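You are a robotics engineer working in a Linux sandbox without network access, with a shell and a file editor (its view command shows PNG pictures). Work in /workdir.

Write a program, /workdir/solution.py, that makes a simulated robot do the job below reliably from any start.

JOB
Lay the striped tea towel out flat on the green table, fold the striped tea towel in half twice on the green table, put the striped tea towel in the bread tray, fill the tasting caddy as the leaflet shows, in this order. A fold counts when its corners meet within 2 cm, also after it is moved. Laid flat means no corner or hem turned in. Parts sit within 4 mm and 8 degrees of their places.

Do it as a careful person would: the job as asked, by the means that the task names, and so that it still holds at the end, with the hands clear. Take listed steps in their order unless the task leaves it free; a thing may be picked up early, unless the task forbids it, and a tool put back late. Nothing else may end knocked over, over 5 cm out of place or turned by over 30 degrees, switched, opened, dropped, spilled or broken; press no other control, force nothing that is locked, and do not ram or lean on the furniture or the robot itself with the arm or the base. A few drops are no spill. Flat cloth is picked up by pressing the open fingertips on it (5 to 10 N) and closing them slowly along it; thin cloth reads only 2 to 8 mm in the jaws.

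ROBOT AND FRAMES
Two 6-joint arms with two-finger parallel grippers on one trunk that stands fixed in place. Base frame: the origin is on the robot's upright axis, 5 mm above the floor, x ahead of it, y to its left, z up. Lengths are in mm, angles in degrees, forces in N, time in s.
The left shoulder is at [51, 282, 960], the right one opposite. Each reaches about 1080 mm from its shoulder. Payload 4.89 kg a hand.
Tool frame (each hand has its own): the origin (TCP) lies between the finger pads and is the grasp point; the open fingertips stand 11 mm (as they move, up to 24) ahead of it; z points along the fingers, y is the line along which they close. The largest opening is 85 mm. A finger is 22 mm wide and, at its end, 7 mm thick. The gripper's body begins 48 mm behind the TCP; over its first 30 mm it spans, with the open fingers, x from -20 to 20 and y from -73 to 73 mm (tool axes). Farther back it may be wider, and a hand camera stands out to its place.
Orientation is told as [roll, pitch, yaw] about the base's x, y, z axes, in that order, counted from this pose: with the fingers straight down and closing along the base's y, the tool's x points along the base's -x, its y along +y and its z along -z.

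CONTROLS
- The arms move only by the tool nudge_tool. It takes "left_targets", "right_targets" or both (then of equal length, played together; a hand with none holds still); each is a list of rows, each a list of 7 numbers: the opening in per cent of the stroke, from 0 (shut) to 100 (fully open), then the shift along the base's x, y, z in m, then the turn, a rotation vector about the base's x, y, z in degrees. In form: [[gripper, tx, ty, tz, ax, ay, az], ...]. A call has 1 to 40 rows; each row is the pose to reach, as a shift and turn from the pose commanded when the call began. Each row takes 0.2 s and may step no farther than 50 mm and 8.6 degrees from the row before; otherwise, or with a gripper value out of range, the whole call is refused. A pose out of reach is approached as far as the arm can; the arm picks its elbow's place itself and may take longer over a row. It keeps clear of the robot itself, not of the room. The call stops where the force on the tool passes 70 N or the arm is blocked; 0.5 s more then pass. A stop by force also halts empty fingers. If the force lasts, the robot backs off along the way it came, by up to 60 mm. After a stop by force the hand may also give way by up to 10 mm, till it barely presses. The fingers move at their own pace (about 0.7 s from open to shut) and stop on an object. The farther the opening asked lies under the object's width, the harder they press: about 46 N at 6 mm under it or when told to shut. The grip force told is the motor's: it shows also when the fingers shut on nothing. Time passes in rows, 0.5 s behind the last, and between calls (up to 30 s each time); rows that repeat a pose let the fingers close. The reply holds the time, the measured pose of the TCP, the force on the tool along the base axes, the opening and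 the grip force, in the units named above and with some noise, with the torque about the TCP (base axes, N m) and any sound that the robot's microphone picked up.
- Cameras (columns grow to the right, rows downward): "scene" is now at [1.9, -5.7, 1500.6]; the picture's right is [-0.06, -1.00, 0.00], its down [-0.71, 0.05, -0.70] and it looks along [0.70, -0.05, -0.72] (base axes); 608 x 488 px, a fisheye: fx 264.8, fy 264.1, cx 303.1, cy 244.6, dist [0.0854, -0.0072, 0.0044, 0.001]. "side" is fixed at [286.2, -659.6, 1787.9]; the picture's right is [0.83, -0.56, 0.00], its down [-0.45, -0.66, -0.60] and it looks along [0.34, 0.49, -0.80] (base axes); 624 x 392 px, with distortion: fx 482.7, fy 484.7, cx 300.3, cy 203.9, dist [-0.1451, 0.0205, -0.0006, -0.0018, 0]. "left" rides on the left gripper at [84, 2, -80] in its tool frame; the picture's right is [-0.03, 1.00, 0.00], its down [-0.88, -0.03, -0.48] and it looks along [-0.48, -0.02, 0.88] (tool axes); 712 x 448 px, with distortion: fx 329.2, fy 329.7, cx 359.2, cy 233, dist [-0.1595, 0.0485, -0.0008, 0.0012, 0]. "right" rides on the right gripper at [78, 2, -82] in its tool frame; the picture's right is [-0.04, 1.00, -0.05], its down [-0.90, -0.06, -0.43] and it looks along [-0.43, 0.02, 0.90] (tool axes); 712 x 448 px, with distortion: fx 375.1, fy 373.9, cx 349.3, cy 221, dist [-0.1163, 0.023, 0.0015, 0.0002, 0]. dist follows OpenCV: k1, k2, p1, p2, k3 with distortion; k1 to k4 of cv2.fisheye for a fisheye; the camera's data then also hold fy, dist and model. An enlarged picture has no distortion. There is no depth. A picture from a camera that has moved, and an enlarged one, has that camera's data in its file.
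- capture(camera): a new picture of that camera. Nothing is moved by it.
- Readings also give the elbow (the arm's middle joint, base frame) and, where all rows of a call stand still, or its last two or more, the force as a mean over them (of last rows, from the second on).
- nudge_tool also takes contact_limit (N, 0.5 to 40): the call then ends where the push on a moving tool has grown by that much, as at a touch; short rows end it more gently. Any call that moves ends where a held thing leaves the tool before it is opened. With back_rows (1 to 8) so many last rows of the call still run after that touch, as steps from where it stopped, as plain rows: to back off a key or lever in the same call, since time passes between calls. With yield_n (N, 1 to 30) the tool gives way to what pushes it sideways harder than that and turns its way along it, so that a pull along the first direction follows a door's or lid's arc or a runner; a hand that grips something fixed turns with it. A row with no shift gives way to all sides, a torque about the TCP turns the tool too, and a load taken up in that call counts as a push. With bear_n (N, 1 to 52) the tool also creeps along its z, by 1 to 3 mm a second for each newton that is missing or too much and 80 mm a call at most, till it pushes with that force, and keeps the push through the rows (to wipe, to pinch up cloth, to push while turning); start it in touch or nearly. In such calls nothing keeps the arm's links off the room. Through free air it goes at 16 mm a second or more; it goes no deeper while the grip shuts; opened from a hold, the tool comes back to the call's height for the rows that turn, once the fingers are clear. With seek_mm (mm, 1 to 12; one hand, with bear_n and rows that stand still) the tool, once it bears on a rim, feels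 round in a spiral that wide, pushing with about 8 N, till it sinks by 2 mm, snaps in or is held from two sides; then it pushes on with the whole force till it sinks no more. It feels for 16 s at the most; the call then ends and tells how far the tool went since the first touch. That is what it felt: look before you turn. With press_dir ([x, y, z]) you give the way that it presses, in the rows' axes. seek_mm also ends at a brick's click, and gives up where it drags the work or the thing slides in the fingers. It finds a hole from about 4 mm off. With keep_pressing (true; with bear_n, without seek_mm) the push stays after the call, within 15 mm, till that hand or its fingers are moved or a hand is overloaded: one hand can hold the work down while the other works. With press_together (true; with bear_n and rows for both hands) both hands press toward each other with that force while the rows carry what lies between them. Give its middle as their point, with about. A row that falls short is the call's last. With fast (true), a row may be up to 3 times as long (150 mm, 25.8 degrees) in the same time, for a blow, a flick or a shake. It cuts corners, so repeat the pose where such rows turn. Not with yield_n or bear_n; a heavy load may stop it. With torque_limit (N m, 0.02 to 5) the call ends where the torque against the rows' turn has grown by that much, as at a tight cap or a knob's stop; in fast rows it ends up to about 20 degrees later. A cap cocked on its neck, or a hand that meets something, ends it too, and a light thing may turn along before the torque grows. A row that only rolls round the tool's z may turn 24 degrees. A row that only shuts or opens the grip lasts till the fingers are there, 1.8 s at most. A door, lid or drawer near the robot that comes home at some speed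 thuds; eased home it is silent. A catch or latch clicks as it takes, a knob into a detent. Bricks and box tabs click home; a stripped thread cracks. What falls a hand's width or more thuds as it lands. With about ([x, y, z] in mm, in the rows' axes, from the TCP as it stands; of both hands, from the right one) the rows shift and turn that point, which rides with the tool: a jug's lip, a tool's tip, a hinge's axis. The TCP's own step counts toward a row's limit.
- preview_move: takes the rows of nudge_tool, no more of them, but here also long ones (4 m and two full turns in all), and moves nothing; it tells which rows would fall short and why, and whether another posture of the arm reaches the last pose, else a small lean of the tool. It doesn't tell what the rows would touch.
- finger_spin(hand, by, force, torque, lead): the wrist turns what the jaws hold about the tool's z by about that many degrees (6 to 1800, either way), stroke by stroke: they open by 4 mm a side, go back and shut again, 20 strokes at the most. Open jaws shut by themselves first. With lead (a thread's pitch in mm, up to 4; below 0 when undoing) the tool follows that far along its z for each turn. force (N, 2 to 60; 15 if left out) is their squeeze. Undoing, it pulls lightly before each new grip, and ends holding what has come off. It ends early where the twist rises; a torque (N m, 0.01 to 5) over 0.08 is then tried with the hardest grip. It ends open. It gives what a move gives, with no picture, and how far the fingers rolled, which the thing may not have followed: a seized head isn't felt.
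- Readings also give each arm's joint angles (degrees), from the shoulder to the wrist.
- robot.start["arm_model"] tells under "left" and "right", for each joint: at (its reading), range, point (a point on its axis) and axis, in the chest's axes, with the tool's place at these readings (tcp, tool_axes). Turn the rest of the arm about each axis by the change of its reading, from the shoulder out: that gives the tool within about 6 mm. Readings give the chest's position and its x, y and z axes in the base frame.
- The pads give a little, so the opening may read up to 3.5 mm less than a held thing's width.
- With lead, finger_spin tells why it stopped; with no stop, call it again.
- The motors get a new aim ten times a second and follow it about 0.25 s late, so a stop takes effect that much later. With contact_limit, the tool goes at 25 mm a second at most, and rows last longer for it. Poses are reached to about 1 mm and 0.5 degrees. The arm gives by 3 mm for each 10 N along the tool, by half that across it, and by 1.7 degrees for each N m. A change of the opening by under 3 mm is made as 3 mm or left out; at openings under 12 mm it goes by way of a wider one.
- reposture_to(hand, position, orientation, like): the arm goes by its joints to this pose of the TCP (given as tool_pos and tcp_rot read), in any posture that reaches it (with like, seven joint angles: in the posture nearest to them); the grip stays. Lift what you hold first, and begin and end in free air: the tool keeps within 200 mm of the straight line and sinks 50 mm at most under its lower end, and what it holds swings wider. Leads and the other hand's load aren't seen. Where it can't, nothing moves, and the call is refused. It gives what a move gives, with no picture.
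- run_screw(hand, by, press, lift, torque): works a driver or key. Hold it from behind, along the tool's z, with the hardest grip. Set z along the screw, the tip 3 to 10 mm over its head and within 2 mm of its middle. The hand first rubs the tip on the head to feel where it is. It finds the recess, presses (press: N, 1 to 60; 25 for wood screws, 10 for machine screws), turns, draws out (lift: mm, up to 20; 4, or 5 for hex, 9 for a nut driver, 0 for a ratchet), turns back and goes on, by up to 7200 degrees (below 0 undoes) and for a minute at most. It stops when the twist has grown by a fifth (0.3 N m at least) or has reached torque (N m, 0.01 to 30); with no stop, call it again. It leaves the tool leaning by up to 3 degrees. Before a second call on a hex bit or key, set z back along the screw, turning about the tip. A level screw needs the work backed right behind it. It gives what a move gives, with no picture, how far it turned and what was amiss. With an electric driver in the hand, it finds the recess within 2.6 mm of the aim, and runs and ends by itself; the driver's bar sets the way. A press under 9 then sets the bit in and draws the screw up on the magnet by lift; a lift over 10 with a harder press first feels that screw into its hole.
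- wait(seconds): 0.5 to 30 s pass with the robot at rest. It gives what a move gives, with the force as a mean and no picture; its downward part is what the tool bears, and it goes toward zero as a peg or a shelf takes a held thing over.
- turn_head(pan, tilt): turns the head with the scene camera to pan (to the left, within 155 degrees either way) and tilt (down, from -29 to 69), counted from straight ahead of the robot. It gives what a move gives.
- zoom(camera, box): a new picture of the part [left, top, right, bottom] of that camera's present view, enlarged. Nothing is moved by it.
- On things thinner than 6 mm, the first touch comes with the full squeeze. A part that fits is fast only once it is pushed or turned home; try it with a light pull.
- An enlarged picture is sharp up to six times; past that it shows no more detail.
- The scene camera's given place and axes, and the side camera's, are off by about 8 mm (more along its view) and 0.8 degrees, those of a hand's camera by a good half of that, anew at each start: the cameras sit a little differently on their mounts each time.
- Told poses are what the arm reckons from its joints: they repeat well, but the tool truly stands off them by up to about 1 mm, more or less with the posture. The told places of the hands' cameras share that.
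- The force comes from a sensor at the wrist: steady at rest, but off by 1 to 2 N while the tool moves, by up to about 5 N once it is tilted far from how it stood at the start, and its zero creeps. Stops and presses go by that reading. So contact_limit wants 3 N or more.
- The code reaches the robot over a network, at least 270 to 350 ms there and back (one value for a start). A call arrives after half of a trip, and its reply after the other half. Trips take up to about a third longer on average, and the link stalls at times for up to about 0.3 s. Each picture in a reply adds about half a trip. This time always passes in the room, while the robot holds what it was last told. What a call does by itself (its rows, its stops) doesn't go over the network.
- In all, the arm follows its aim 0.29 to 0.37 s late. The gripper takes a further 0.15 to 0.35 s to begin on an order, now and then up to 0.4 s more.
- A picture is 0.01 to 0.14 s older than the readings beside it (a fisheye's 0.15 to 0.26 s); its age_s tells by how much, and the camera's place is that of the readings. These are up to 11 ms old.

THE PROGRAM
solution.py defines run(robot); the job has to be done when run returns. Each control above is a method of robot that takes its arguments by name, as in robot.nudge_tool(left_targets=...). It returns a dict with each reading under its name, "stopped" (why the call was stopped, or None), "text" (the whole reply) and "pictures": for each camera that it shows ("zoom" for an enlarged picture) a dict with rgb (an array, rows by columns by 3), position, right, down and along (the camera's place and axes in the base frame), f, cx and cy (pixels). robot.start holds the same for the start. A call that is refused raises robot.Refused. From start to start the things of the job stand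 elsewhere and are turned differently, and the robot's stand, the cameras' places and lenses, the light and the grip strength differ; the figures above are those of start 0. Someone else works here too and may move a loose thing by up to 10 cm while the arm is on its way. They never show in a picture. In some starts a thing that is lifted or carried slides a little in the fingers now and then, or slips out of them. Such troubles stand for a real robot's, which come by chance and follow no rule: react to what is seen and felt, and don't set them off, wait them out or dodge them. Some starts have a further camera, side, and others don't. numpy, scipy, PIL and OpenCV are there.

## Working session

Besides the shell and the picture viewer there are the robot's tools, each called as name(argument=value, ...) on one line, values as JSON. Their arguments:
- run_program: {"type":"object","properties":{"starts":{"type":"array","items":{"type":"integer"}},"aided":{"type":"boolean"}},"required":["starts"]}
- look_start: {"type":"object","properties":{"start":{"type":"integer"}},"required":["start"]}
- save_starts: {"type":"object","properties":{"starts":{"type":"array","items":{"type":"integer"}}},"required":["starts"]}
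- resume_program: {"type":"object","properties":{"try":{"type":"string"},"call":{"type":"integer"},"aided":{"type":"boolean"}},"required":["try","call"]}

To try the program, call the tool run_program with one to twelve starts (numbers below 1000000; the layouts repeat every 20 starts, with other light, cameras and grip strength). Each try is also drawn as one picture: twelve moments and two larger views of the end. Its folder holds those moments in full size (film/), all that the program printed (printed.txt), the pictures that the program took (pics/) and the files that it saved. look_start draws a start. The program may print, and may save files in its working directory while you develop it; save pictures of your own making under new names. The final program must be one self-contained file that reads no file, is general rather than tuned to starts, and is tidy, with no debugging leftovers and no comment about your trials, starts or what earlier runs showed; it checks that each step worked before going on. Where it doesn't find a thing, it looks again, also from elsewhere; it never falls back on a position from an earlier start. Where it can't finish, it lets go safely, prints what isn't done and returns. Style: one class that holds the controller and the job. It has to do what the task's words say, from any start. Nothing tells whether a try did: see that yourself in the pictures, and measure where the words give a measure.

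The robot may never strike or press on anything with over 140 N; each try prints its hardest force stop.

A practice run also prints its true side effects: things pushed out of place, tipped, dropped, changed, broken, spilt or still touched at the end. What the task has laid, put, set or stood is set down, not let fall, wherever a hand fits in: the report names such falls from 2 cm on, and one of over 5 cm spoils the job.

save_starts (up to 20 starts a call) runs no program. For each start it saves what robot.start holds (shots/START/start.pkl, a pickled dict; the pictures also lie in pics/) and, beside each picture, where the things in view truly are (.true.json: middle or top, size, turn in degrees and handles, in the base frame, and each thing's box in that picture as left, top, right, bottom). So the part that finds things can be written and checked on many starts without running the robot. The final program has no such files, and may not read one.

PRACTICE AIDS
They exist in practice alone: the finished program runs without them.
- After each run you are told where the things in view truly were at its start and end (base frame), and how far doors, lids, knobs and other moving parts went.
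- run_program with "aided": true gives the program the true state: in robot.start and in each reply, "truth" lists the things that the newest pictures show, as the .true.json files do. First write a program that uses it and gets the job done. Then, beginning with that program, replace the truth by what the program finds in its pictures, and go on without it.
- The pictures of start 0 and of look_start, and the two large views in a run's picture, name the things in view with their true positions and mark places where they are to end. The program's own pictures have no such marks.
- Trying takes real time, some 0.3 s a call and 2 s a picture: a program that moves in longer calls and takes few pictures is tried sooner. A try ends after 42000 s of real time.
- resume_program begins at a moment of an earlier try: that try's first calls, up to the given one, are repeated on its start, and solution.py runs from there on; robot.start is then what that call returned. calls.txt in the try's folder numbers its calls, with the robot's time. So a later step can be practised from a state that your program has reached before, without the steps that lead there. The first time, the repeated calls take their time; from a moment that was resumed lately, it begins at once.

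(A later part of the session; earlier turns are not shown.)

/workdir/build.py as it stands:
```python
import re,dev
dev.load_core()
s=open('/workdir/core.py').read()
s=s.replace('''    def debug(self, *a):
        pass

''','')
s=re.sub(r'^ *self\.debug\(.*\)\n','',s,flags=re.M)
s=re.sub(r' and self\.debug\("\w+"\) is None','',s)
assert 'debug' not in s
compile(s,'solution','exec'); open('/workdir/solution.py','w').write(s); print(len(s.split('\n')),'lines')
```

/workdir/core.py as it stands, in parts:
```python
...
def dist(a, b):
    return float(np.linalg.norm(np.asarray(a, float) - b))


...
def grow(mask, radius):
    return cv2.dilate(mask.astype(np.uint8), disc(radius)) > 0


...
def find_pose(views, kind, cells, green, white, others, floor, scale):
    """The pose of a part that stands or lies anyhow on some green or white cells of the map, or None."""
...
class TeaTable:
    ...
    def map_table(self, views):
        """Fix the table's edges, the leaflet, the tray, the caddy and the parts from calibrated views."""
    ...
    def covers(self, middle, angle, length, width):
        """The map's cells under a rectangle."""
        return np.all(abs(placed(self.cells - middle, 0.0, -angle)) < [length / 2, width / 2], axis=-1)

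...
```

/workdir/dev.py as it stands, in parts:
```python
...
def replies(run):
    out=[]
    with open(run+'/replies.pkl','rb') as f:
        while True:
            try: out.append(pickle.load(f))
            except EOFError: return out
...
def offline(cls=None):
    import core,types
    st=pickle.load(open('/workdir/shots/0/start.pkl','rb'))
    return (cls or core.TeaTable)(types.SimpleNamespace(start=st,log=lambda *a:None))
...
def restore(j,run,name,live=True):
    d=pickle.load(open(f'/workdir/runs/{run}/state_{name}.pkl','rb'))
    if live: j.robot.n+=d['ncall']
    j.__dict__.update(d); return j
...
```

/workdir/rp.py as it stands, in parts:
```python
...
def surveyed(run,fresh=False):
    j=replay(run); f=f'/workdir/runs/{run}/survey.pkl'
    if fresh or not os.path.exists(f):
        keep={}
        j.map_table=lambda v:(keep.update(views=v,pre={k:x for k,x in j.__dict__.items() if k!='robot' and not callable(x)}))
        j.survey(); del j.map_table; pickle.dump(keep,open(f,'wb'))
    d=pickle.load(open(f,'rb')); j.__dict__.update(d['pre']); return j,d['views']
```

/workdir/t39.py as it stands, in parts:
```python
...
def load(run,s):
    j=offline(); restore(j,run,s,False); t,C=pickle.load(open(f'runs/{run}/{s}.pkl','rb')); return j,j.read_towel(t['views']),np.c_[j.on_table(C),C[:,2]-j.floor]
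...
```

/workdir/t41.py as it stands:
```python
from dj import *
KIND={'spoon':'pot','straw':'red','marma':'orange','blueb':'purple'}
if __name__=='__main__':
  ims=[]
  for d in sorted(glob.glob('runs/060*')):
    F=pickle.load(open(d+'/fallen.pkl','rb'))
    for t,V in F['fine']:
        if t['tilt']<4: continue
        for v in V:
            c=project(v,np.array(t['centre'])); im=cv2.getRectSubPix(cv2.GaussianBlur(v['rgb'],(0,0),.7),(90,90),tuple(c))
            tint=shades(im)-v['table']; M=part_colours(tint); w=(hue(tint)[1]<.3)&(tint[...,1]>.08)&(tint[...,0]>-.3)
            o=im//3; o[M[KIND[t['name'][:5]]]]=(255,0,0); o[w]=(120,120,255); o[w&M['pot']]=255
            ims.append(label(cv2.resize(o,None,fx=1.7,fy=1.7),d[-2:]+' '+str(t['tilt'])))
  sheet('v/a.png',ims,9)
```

View /workdir/v/a.png

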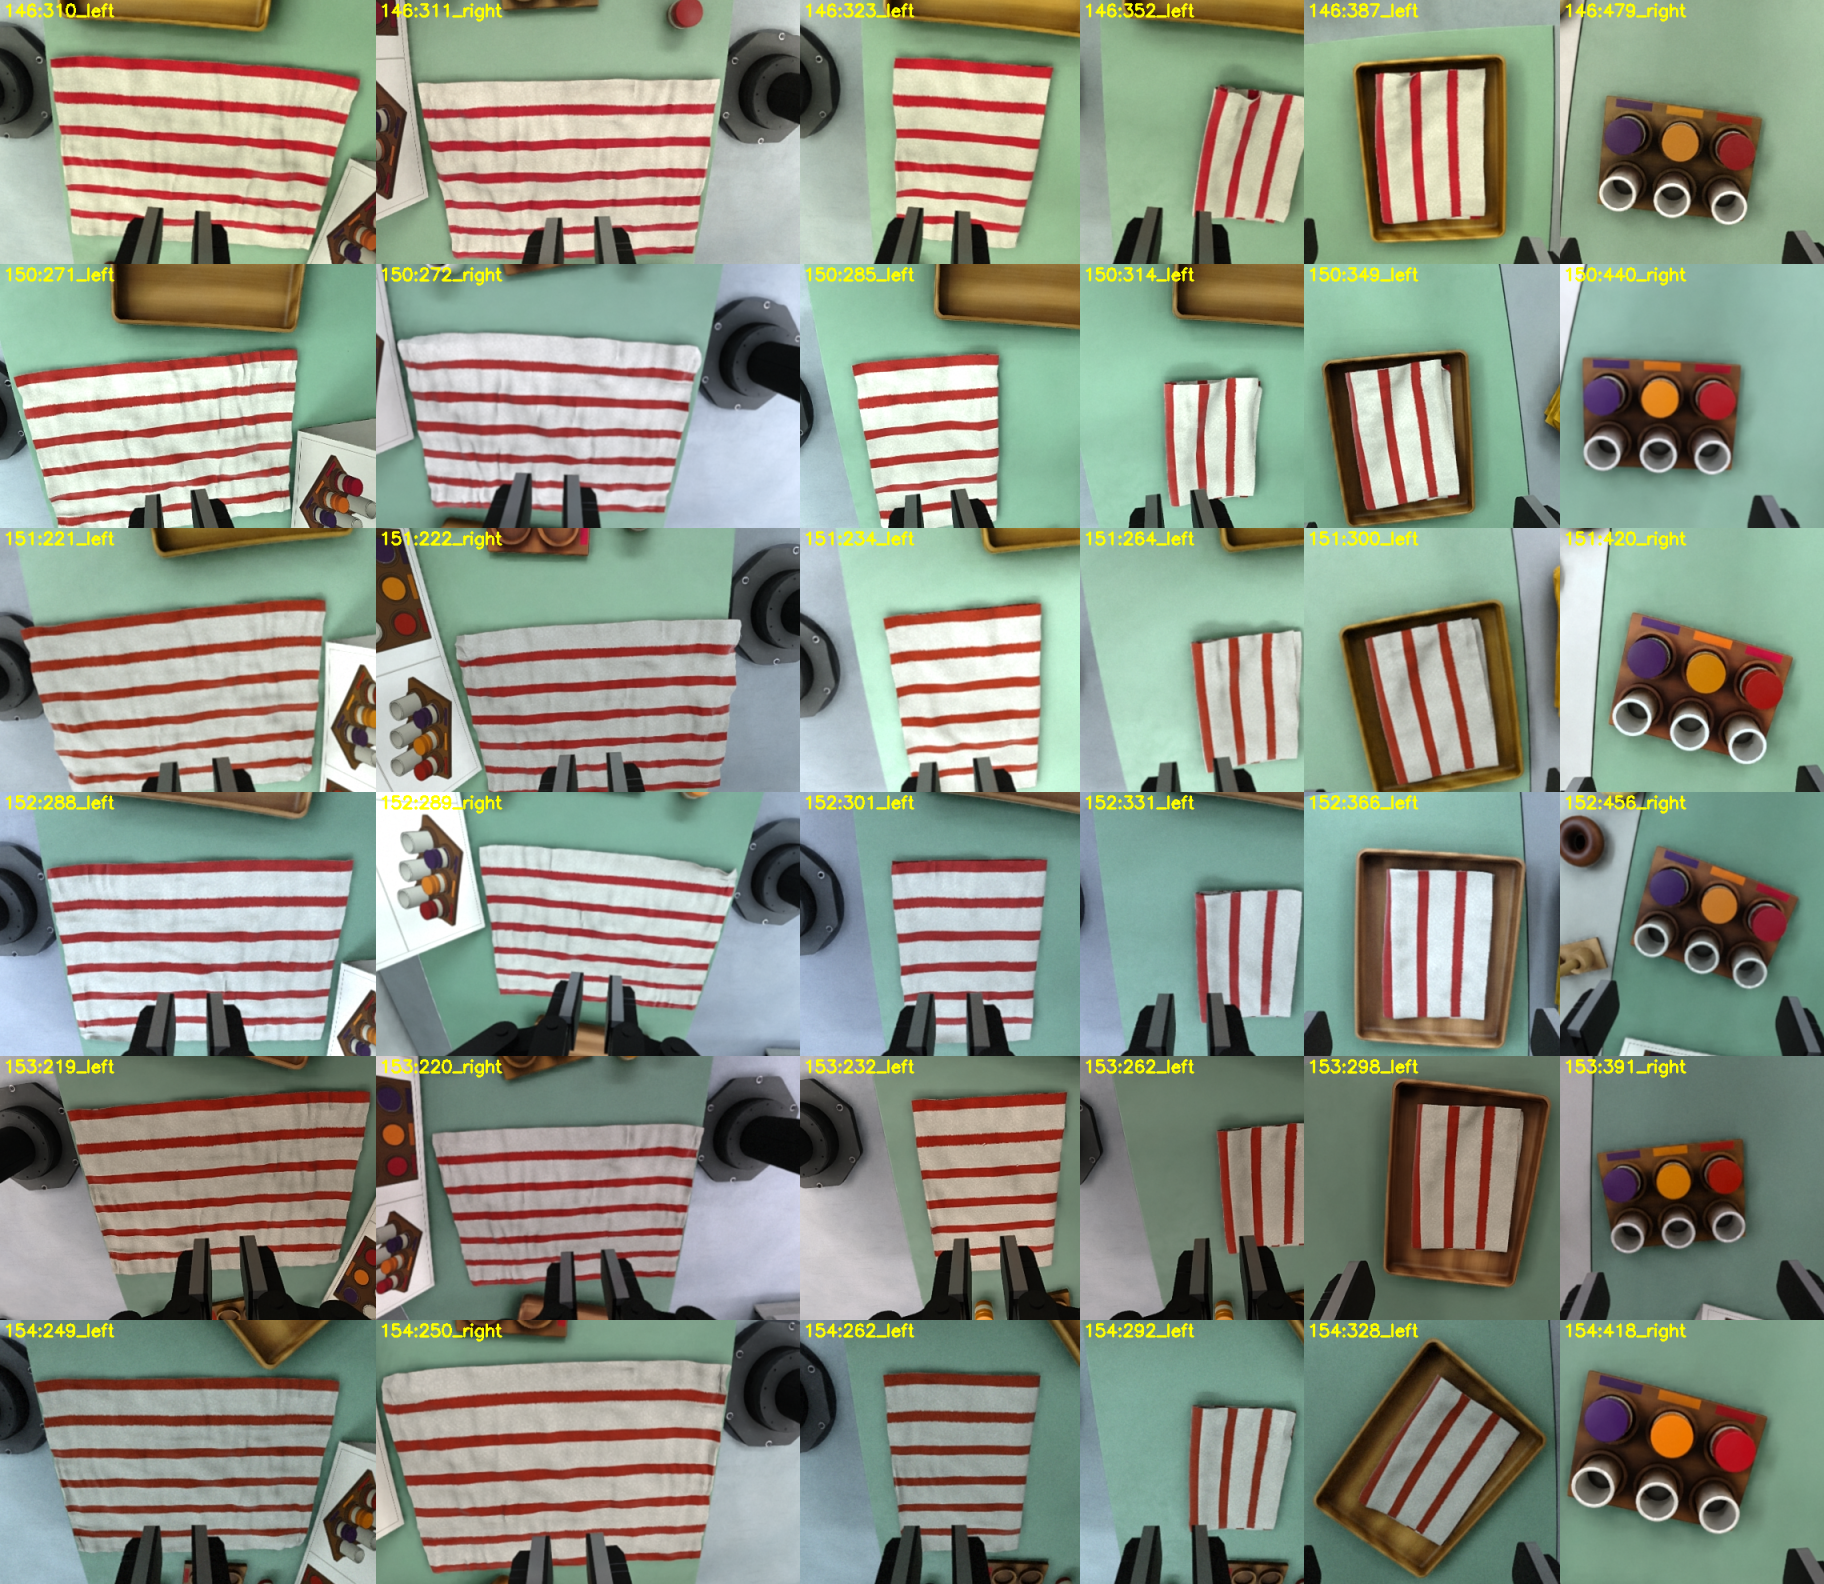

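```bash
cd /workdir && ls -la t9[0-6].py t9*.pkl drop*.py ds 2>/dev/null | head -40; grep -l "find_pose\|locate(" *.py | tr '\n' ' '; echo; ls runs/*/replies.pkl 2>/dev/null | tail -30
```

```text
-rw-r--r-- 1 agent agent   1992 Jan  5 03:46 drop.py
-rw-r--r-- 1 agent agent   2514 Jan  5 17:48 drop2.py
-rw-r--r-- 1 agent agent   1449 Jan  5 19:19 drop3.py
-rw-r--r-- 1 agent agent    428 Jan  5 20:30 t90.py
-rw-r--r-- 1 agent agent   2323 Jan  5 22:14 t91.py
-rw-r--r-- 1 agent agent  11777 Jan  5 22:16 t92.pkl
-rw-r--r-- 1 agent agent   1808 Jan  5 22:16 t92.py
-rw-r--r-- 1 agent agent 336577 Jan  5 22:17 t93.pkl
-rw-r--r-- 1 agent agent   1667 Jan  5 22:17 t93.py
-rw-r--r-- 1 agent agent    949 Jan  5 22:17 t94.py
-rw-r--r-- 1 agent agent    554 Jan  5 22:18 t95.py
-rw-r--r-- 1 agent agent    519 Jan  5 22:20 t96.py
-rw-r--r-- 1 agent agent 186574 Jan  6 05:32 t98.pkl

ds:
total 1116980
drwxr-xr-x  2 agent agent     4096 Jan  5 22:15 .
drwxr-xr-x 25 agent agent     4096 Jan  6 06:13 ..
-rw-r--r--  1 agent agent 21783882 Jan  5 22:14 058_start61_see21.pkl
-rw-r--r--  1 agent agent 21782590 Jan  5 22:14 058_start62_see18.pkl
-rw-r--r--  1 agent agent 21783554 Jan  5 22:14 058_start63_see31.pkl
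-rw-r--r--  1 agent agent 21782247 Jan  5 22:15 058_start64_see24.pkl
-rw-r--r--  1 agent agent 21783829 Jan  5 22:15 058_start65_see32.pkl
-rw-r--r--  1 agent agent 21781841 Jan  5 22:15 058_start66_see10.pkl
-rw-r--r--  1 agent agent 16615285 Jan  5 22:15 058_start67_see39.pkl
-rw-r--r--  1 agent agent 21782746 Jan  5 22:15 058_start67_see61.pkl
-rw-r--r--  1 agent agent 16615167 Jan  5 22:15 058_start68_see34.pkl
-rw-r--r--  1 agent agent 21783702 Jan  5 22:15 058_start68_see63.pkl
-rw-r--r--  1 agent agent 21782397 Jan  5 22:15 058_start70_see12.pkl
-rw-r--r--  1 agent agent 21782697 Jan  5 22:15 059_start71_see15.pkl
-rw-r--r--  1 agent agent 21782942 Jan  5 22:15 059_start72_see20.pkl
-rw-r--r--  1 agent agent 16614547 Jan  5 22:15 059_start73_see15.pkl
-rw-r--r--  1 agent agent 16616089 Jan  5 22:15 059_start73_see35.pkl
-rw-r--r--  1 agent agent 21783918 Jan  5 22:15 059_start73_see50.pkl
-rw-r--r--  1 agent agent 16615355 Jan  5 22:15 059_start74_see09.pkl
-rw-r--r--  1 agent agent 16616628 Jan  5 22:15 059_start74_see42.pkl
-rw-r--r--  1 agent agent 21784115 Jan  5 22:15 059_start74_see56.pkl
-rw-r--r--  1 agent agent 21782170 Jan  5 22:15 059_start75_see14.pkl
-rw-r--r--  1 agent agent 21782420 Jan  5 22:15 059_start76_see15.pkl
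-rw-r--r--  1 agent agent 21782611 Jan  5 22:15 059_start77_see17.pkl
cand_071.py cand_073.py core.py e80.py e82.py final_066.py final_074.py final_083.py final_084.py final_086.py solution.py t44.py t69.py t71.py 
runs/060_start86/replies.pkl
runs/060_start88/replies.pkl
runs/060_start90/replies.pkl
runs/061_start84/replies.pkl
runs/062_start84/replies.pkl
runs/063_start82/replies.pkl
runs/064_start90/replies.pkl
runs/067_start99/replies.pkl
runs/068_start99/replies.pkl
runs/069_start99/replies.pkl
runs/070_start99/replies.pkl
runs/071_start99/replies.pkl
runs/072_start45/replies.pkl
runs/072_start58/replies.pkl
runs/072_start67/replies.pkl
runs/072_start72/replies.pkl
runs/072_start87/replies.pkl
runs/072_start99/replies.pkl
runs/079_start101/replies.pkl
runs/079_start102/replies.pkl
runs/079_start104/replies.pkl
runs/079_start106/replies.pkl
runs/079_start108/replies.pkl
runs/079_start110/replies.pkl
runs/082_start103/replies.pkl
runs/082_start105/replies.pkl
runs/082_start107/replies.pkl
runs/082_start109/replies.pkl
runs/082_start111/replies.pkl
runs/082_start114/replies.pkl
```

```bash
cd /workdir && cat > t104.py <<'E'
from rp import *
NAME={'strawberry jam jar':'red','marmalade jar':'orange','blueberry jam jar':'purple','spoon pot':'pot'}
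for run in sys.argv[1:]:
    j,views=surveyed(run); j.map_table(views)
    T=[(NAME[t['name']],np.array(t['centre'][:2])) for t in j.robot.things if t['name'] in NAME]
    print(run,[(p['kind'],round(min(dist(p['place'],c) for k,c in T if k==p['kind']),1)) for p in j.parts],flush=True)
E
R=$(ls runs | grep ^087); (python3 t104.py $(echo "$R" | head -6) > a.out 2>&1 &) ; python3 t104.py $(echo "$R" | tail -6); sleep 10; cat a.out
```

```text
087_start155 [('pot', 0.6), ('pot', 0.6), ('pot', 0.7), ('red', 1.2), ('orange', 1.1), ('purple', 0.6)]
087_start156 [('pot', 0.4), ('pot', 0.6), ('pot', 1.1), ('red', 1.1), ('orange', 1.4), ('purple', 0.9)]
087_start157 [('pot', 0.7), ('pot', 1.6), ('pot', 1.4), ('red', 1.5), ('orange', 1.4), ('purple', 1.8)]
087_start158 [('pot', 1.6), ('pot', 1.3), ('pot', 1.2), ('red', 2.3), ('orange', 1.8), ('purple', 0.9)]
087_start159 [('pot', 0.5), ('pot', 0.4), ('pot', 0.5), ('red', 1.3), ('orange', 0.7), ('purple', 0.5)]
087_start160 [('pot', 1.0), ('pot', 1.5), ('pot', 1.1), ('red', 2.0), ('orange', 0.6), ('purple', 0.6)]
087_start146 [('pot', 1.0), ('pot', 0.3), ('pot', 2.7), ('red', 2.3), ('orange', 1.9), ('purple', 1.8)]
087_start150 [('pot', 0.8), ('pot', 0.3), ('pot', 0.8), ('red', 2.5), ('orange', 0.5), ('purple', 1.4)]
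087_start151 [('pot', 1.1), ('pot', 0.9), ('pot', 0.4), ('red', 2.9), ('orange', 1.0), ('purple', 0.7)]
087_start152 [('pot', 1.1), ('pot', 1.7), ('pot', 2.1), ('red', 2.3), ('orange', 0.8), ('purple', 0.5)]
087_start153 [('pot', 0.2), ('pot', 0.8), ('pot', 1.0), ('red', 1.7), ('orange', 1.1), ('purple', 0.7)]
087_start154 [('pot', 0.9), ('pot', 0.3), ('pot', 0.5), ('red', 1.6), ('orange', 0.8), ('purple', 0.4)]
```

```bash
cd /workdir && cat e82.py; echo ------; cat t44.py | head -40; echo ------; cat drop3.py; grep -h ">> locate" runs/0{72,79,82}_*/log.txt | cut -c1-60,200-420 | head -50
```

```text
from dev import *
redef('c_things','''
def find_pose(views, kind, cells, green, white, others, floor, scale):
    """The pose of a part that stands or lies anyhow on some green or white cells of the map, or None."""
    views = [{**view, "masks": part_masks(view, kind)} for view in views]
    best, found = 0.0, None
    for seeing, poses, edge in (*guess_by_colour(views, cells, green, floor),
                                *guess_by_outline(views, cells, white, floor, kind, scale)):
        pose, match = fit_part(seeing, poses, edge, kind, others, floor, scale)
        if match > max(best, 0.7 if kind == "pot" else 0.54 if edge else 0.42):
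            best, found = match, pose
    return found
''')
sub('c_things','0.7 if kind == "pot" else 0.54 if edge else 0.42','(0.66 if edge else 0.7) if kind == "pot" else (0.54 if edge else 0.42)')
sub('c_things','''        end -= 4 * shown([(0.5, *r * spoke) for r in (0.25, 0.6) for spoke in ring(6)], np.sign(facing))[3].std(axis=1) * abs(facing)
''','''        lid = shown([(0.5, *radius * spoke) for radius in (0.25, 0.6) for spoke in ring(6)], np.sign(facing))[3]
        end -= 4 * lid.std(axis=1) * abs(facing)
''')
redef('n_survey','''
    def carve(self, view):
        """The neighbouring tables count as full, but for the space through which a view shows the bare verge."""
        bare = part_masks(view, "pot")[..., 1:3].sum(axis=-1)
        for level in LEVELS[:5]:
            shows, seen = sample(view, at(self.cells, self.floor + level), bare)
            self.neighbours[shrink(seen & (shows > 0.6), 1) & self.verge & (self.neighbours > level)] = level
''')
sub('n_survey','''        """The parts that some views show standing on the green table or in the caddy, the clearest first."""
        groups, feet = [], SOCKET_FLOOR * self.scale * self.under_caddy()
''','''        """The parts that some views show standing in the caddy, on the table or just beside it, the clearest first."""
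        groups, feet = [], SOCKET_FLOOR * self.scale * self.under_caddy()
        ground = (self.top | self.verge & grow(self.top, 70 / CELL)) & (self.leaflet == 0)
''')
sub('n_survey','''                if self.top[self.cell_of(place)] and not self.leaflet[self.cell_of(place)]:
''','''                if ground[self.cell_of(place)]:
''')
redef('p_parts','''
    def look_at(self, place, yaw, height, back, off):
        """Look at a place with the nearer hand, from a side that is counted from the arm's direction."""
        hand = self.nearer(place)
        self.swing(hand, self.vantage(hand, place, yaw + self.outward(hand, place), height, back, off), settle=1)
        view = self.look(hand)
        if self.verge[self.cell_of(place)]:
            self.carve(view)
        return view

    def locate(self, part, views, region=True):
        """Search a region for a part in any pose; note its place and whether it has fallen, and tell its pose or None."""
        free = region & ~grow((self.leaflet > 0) | self.covers(*self.tray), 15 / CELL)
        places = [other["place"] for other in self.others(part)]
        for place in places:
            free &= np.linalg.norm(self.cells - place, axis=-1) > 28
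        pose = find_pose(views, part["kind"], self.cells, free & self.top, free & self.verge, places, self.floor, self.scale)
        if pose is not None:
            part.update(place=pose[:2], fallen=pose[4] < 65,
                        foot=SOCKET_FLOOR * self.scale * self.under_caddy()[self.cell_of(pose)])
        return pose

    def note_fallen(self, views):
        """Search the views and the verge for missing parts, and see that those of a kind that was fumbled are upright."""
        if len(self.parts) < len(SOCKETS):
            views = views + [self.look_at(self.spot(depth, -self.breadth / 2 - 40), yaw, 360, 0, 15)
                             for depth, yaw in ((100, -50), (100, 50), (300, 50), (300, -30))]
            self.note_things(views)
        for kind, count in PART_COUNT.items():
            for _ in range(count - sum(part["kind"] == kind for part in self.parts)):
                part = {"kind": kind}
                if self.locate(part, views) is not None:
                    self.parts.append(part)
        for part in self.parts:
            if part["kind"] == self.fumbled and not part["fallen"]:
                self.inspect(part)
        self.fumbled = None
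''')
sub('p_parts','self.look_at(part, *side, 5, 12)) for side in ((0, 270), (50, 340), (-50, 380))):','''self.look_at(part["place"], *side, 5, 12))
                   for side in ((0, 270), (50, 340), (-50, 380))):''')
sub('p_parts','self.look_at(part, yaw, 280','self.look_at(part["place"], yaw, 280')
sub('p_parts','''        room = self.room_map(np.maximum(self.relief(self.others(part)), extra))
        goal = self.free_place(room)
        outward, end_outward = (self.outward(self.nearer(place), place) for place in (pose, goal))
        axis, length, plans = part_axis(pose), PART_HEIGHT[part["kind"]] * self.scale, []
''','''        axis, length, plans = part_axis(pose), PART_HEIGHT[part["kind"]] * self.scale, []
        self.neighbours[self.covers(pose[:2], pose[3], length + 14, 36 * self.scale + 14)] = 0
        beside = self.neighbours * self.verge[self.cell_of(pose)]
        room = self.room_map(np.maximum(self.relief(self.others(part)), np.maximum(beside, extra)))
        goal = self.free_place(room)
        outward, end_outward = (self.outward(self.nearer(place), place) for place in (pose, goal))
''')
------
from dj import *
from t41 import KIND
import core
for d in sorted(glob.glob('runs/060*')):
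    F=pickle.load(open(d+'/fallen.pkl','rb')); j=offline(J); restore(j,d[5:],'end',False)
    T=[t for t in [r for n,k,r in replies(d) if r.get('truth') and len([t for t in r['truth'] if t['name'][:5] in KIND])>=5][-1]['truth'] if t['name'][:5] in KIND]
    free=j.top&~grow(j.leaflet>0,6)&~j.covers(*j.tray)
    for t in T:
        k=KIND[t['name'][:5]]; others=[np.array(o['centre'][:2]) for o in T if o is not t]
        fr=free&np.all([np.linalg.norm(j.cells-o,axis=-1)>28 for o in others],axis=0)
        print(d[-2:],k,t['centre'],'rise',90-t['tilt'])
        for V in [F['views']]+[V for u,V in F['fine'] if dist(u['centre'],t['centre'])<60][:1]:
            p=find_pose(V,k,j.cells,fr,others,j.floor,j.scale)
            if p is None or dist(p[:3],t['centre'])>5 or abs(p[4]-90+t['tilt'])>15: print('   BAD')
            if k=='pot' and p is not None: print('    hollow',[round(float(hollowness(V,p[:3],s*part_axis(p),j.scale)),2) for s in (1,-1)])
------
import sys; sys.path.insert(0,"/workdir")
from dj import *
from drop2 import topple
Rec.cap=2400
def run(robot):
    r=Rec(robot); j=J(r); j.survey(); j.plan_bed(); save(j,'survey')
    rng=np.random.default_rng(startno())
    heap=np.zeros(j.top.shape); heap[j.cell_of(cloth_points(j.read_towel(j.bed_views()),12))]=45
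    def show(tag):
        r.capture(camera='scene'); r.log(tag,[(t['name'][:5],(j.on_table(np.array(t['centre']))+[0,j.breadth/2]).round().tolist(),t['tilt']) for t in r.truth if 'jar' in t['name'] or 'spoon pot' in t['name']])
    try:
      for kind in ('pot',JARS[startno()%3]):
        part=next(p for p in j.parts if p['kind']==kind)
        d,l=np.moveaxis(j.on_table(j.cells),-1,0); l=l+j.breadth/2
        ok=(d>70)&(d<370)&(l>-15)&(l<20)&np.all([np.linalg.norm(j.cells-p['place'],axis=-1)>60 for p in j.others(part)],axis=0)
        place=j.cells[ok][rng.integers(ok.sum())]
        topple(j,part,place,55,-35,rng.uniform(-70,0))
        j.parts=j.others(part); j.fumbled=kind; j.retire('right'); show('DROPPED')
        for _ in range(3):
            j.see_things(); r.log('PARTS',short(j.parts))
            if not j.stand_up(heap): break
        for p in j.parts:
            if not j.top[j.cell_of(p['place'])] and not p['fallen']:
                j.carry_part(p,j.free_place(j.room_map(np.maximum(j.relief(j.parts),heap))),0.,heap)
        j.retire('right'); show('AFTER')
    finally: save(j,'end'); j.withdraw()
>> locate [{'kind': 'pot', 'place': [824.0, -393.1], 'fallen[824.0, -393.1, 750.7, -20.2, 2.3] cpu 9.2
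>> locate [{'kind': 'pot', 'place': [824.6, -392.6], 'fallen
>> locate [{'kind': 'pot', 'place': [649.7, -200.7], 'fallen
>> locate [{'kind': 'orange', 'place': [707.4, -424.0], 'foo
>> locate [{'kind': 'pot', 'place': [752.5, -453.6], 'fallen[752.5, -453.6, 762.2, -3.8, -1.6] cpu 8.4
>> locate [{'kind': 'pot', 'place': [753.3, -454.6], 'fallen
>> locate [{'kind': 'pot', 'place': [678.7, 349.4], 'fallen'
>> locate [{'kind': 'red', 'place': [707.0, -466.5], 'foot':
>> locate [{'kind': 'pot', 'place': [835.7, -544.2], 'fallen[835.7, -544.2, 751.1, -46.4, -2.2] cpu 7.6
>> locate [{'kind': 'pot', 'place': [835.1, -543.4], 'fallen
>> locate [{'kind': 'pot', 'place': [699.7, 300.1], 'fallen'
>> locate [{'kind': 'purple', 'place': [703.2, -526.2], 'foo
>> locate [{'kind': 'pot', 'place': [857.6, -397.8], 'fallen[857.6, -397.8, 762.2, 8.4, 2.3] cpu 9.6
>> locate [{'kind': 'pot', 'place': [857.1, -398.8], 'fallen
>> locate [{'kind': 'pot', 'place': [648.9, -125.2], 'fallen
>> locate [{'kind': 'orange', 'place': [718.3, -416.1], 'foo
>> locate [{'kind': 'pot', 'place': [885.0, -320.0], 'fallen[885.0, -320.0, 759.8, -43.1, -3.3] cpu 9.6
>> locate [{'kind': 'pot', 'place': [885.0, -320.1], 'fallen
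>> locate [{'kind': 'pot', 'place': [623.4, 301.4], 'fallen'
>> locate [{'kind': 'red', 'place': [813.8, -300.7], 'foot':
>> locate [{'kind': 'pot', 'place': [691.1, -323.0], 'fallen[691.1, -323.0, 761.1, 57.3, 7.9] cpu 9.8
>> locate [{'kind': 'pot', 'place': [691.0, -322.9], 'fallen
>> locate [{'kind': 'pot', 'place': [681.7, -199.2], 'fallen
>> locate [{'kind': 'pot', 'place': [693.7, -186.9], 'fallen[693.7, -186.9, 763.5, 37.9, 0.0] cpu 9.1
>> locate [{'kind': 'pot', 'place': [694.1, -186.4], 'fallen
>> locate [{'kind': 'pot', 'place': [653.3, 225.5], 'fallen'
>> locate [{'kind': 'pot', 'place': [663.6, 226.9], 'fallen'
>> locate [{'kind': 'orange', 'place': [740.6, -383.6], 'foo
>> locate [{'kind': 'red', 'place': [847.9, -283.2], 'foot':
>> locate [{'kind': 'red', 'place': [848.0, -283.4], 'foot':
>> locate [{'kind': 'red', 'place': [625.3, 248.8], 'foot': 
>> locate [{'kind': 'red', 'place': [625.1, 250.2], 'foot': 
>> locate [{'kind': 'pot', 'place': [962.2, -376.9], 'fallen[962.2, -376.9, 749.5, -16.3, -2.4] cpu 8.2
>> locate [{'kind': 'pot', 'place': [962.1, -376.5], 'fallen
>> locate [{'kind': 'pot', 'place': [633.0, 195.9], 'fallen'
>> locate [{'kind': 'pot', 'place': [652.9, 207.2], 'fallen'
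>> locate [{'kind': 'pot', 'place': [625.5, 199.7], 'fallen'
>> locate [{'kind': 'purple', 'place': [872.7, -362.8], 'foo
```

```bash
cd /workdir && cat > t105.py <<'E'
from dj import *
import core, final_086 as old
KIND={'straw':'red','marma':'orange','blueb':'purple','spoon':'pot'}
def pose_of(M,V,k,j,fr,others):
    best=[-9]
    f=M.fit_part
    def spy(*a):
        r=f(*a); best[0]=max(best[0],r[1]); return r
    M.fit_part=spy
    p=M.find_pose(V,k,j.cells,fr,fr&False,others,j.floor,j.scale); M.fit_part=f
    return p,best[0]
for d in sorted(glob.glob('runs/060*'))[int(sys.argv[1])::2]:
    F=pickle.load(open(d+'/fallen.pkl','rb')); j=offline(J); restore(j,d[5:],'end',False)
    T=[t for t in [r for n,k,r in replies(d) if r.get('truth') and len([t for t in r['truth'] if t['name'][:5] in KIND])>=5][-1]['truth'] if t['name'][:5] in KIND]
    free=j.top&~grow(j.leaflet>0,6)&~grow(j.covers(*j.tray),6)
    for t in T:
        k=KIND[t['name'][:5]]; others=[np.array(o['centre'][:2]) for o in T if o is not t]
        if k not in('red','orange'): continue
        fr=free&np.all([np.linalg.norm(j.cells-o,axis=-1)>28 for o in others],axis=0)
        s=f"{d[-2:]} {k} rise {90-t['tilt']}"
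        for V in [F['views']]+[V for u,V in F['fine'] if dist(u['centre'],t['centre'])<60][:1]:
            for M in(old,core):
                p,m=pose_of(M,V,k,j,fr,others)
                s+=f" | {m:.2f} "+('None' if p is None else f"d{dist(p[:3],t['centre']):.1f} r{p[4]-90+t['tilt']:.0f}")
        away=fr&(np.linalg.norm(j.cells-t['centre'][:2],axis=-1)>60)
        s+=' || absent '+' '.join(f"{pose_of(M,F['views'],k,j,away,others+[np.array(t['centre'][:2])])[1]:.2f}" for M in(old,core))
        print(s,flush=True)
E
(timeout 550 python3 t105.py 0 > a.out 2>&1 &); timeout 550 python3 t105.py 1; sleep 15; cat a.out
```

```text
82 red rise 90 | 0.71 d4.8 r-9 | 0.74 d2.8 r-9 || absent 0.20 0.21
82 orange rise 0 | 0.73 d5.3 r-13 | 0.77 d4.4 r-13 | 0.69 d1.7 r-4 | 0.74 d1.1 r-7 || absent 0.25 0.27
84 red rise 0 | 0.80 d1.0 r-6 | 0.82 d1.7 r-6 | 0.78 d1.5 r-5 | 0.81 d1.5 r-6 || absent 0.15 0.15
84 orange rise 0 | 0.78 d1.9 r-15 | 0.82 d1.3 r-15 | 0.79 d1.6 r-5 | 0.85 d1.6 r-5 || absent 0.02 0.03
86 red rise -90 | 0.18 None | 0.18 None || absent 0.18 0.18
86 orange rise 90 | 0.87 d1.3 r-2 | 0.88 d1.6 r-2 || absent 0.22 0.23
90 red rise 0 | 0.75 d1.6 r-9 | 0.78 d2.2 r-8 | 0.72 d2.2 r-5 | 0.79 d2.5 r-5 || absent 0.17 0.09
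90 orange rise -19 | 0.72 d3.5 r-3 | 0.78 d3.0 r-3 | 0.76 d0.3 r-10 | 0.82 d1.6 r-6 || absent 0.11 0.12
81 red rise -21 | 0.69 d2.4 r-6 | 0.80 d2.9 r-4 | 0.71 d2.3 r-4 | 0.85 d2.5 r-4 || absent 0.16 0.17
81 orange rise 0 | 0.52 d1.6 r-8 | 0.61 d1.9 r-8 || absent 0.15 0.19
83 red rise 90 | 0.62 d0.9 r-11 | 0.68 d1.0 r-11 || absent 0.20 0.20
83 orange rise 90 | 0.82 d1.4 r-3 | 0.85 d1.7 r-4 || absent 0.17 0.19
85 red rise 90 | 0.60 d1.9 r-4 | 0.64 d1.8 r-4 || absent 0.02 0.00
85 orange rise -19 | 0.80 d3.5 r-5 | 0.84 d3.6 r-5 | 0.77 d3.4 r-3 | 0.81 d3.3 r-3 || absent 0.17 0.19
88 red rise 90 | 0.73 d1.0 r-4 | 0.75 d1.4 r-4 || absent 0.24 0.22
88 orange rise 90 | 0.83 d2.1 r-4 | 0.86 d2.3 r-4 | 0.86 d1.6 r-1 | 0.88 d1.9 r-1 || absent 0.19 0.19
```

```bash
cd /workdir && python3 build.py && python3 lint.py solution.py | grep -v "unused local"; diff solution.py final_086.py; cp solution.py final_088.py; rm -rf src_088; cp -r src src_088; grep -n "debug\|open(\|pickle" solution.py | head
```

```text
2308 lines
unused globals {'run'}
missing set() unused {'work', '__init__'}
long []
284c284
<     """For each kind of part, where a tint is that of its top; the caddy's wood is darker and duller than the lids."""
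---
>     """For each kind of part, where a tint is that of its top; the caddy's wood is darker in red than the lids."""
286c286
<     vivid = tint[..., 0] + tint[..., 1] + 0.5 * np.maximum(strength, 0.55) > 0.55
---
>     glow = tint[..., 0] + tint[..., 1]
289,290c289,290
<             "red": (strength > 0.5) & (angle > -30) & (angle < 41) & (vivid | (strength > 0.6 - 0.012 * angle)),
<             "orange": (strength >= 0.2) & (angle > -100) & (angle <= -30) & vivid}
---
>             "red": (angle > -30) & (angle < 41) & ((strength > 1.1) | (strength > 0.5) & (glow > 0.05)),
>             "orange": (strength >= 0.2) & (angle > -100) & (angle <= -30) & (glow > np.where(strength > 1.25, 0.1, 0.27))}
317,319c317
<         plain = np.mean(abs((patch[:14] - middle)[..., :2].sum(axis=-1)) < 0.25)
<         shaped = hollow > 0.7 and patch[13:, :, 0].max(axis=0).min() > -0.3 if kind == "pot" else plain > 0.8
<         if kind and even > 0.85 and shaped:
---
>         if kind and even > 0.85 and (kind != "pot" or hollow > 0.7 and patch[13:, :, 0].max(axis=0).min() > -0.3):
```

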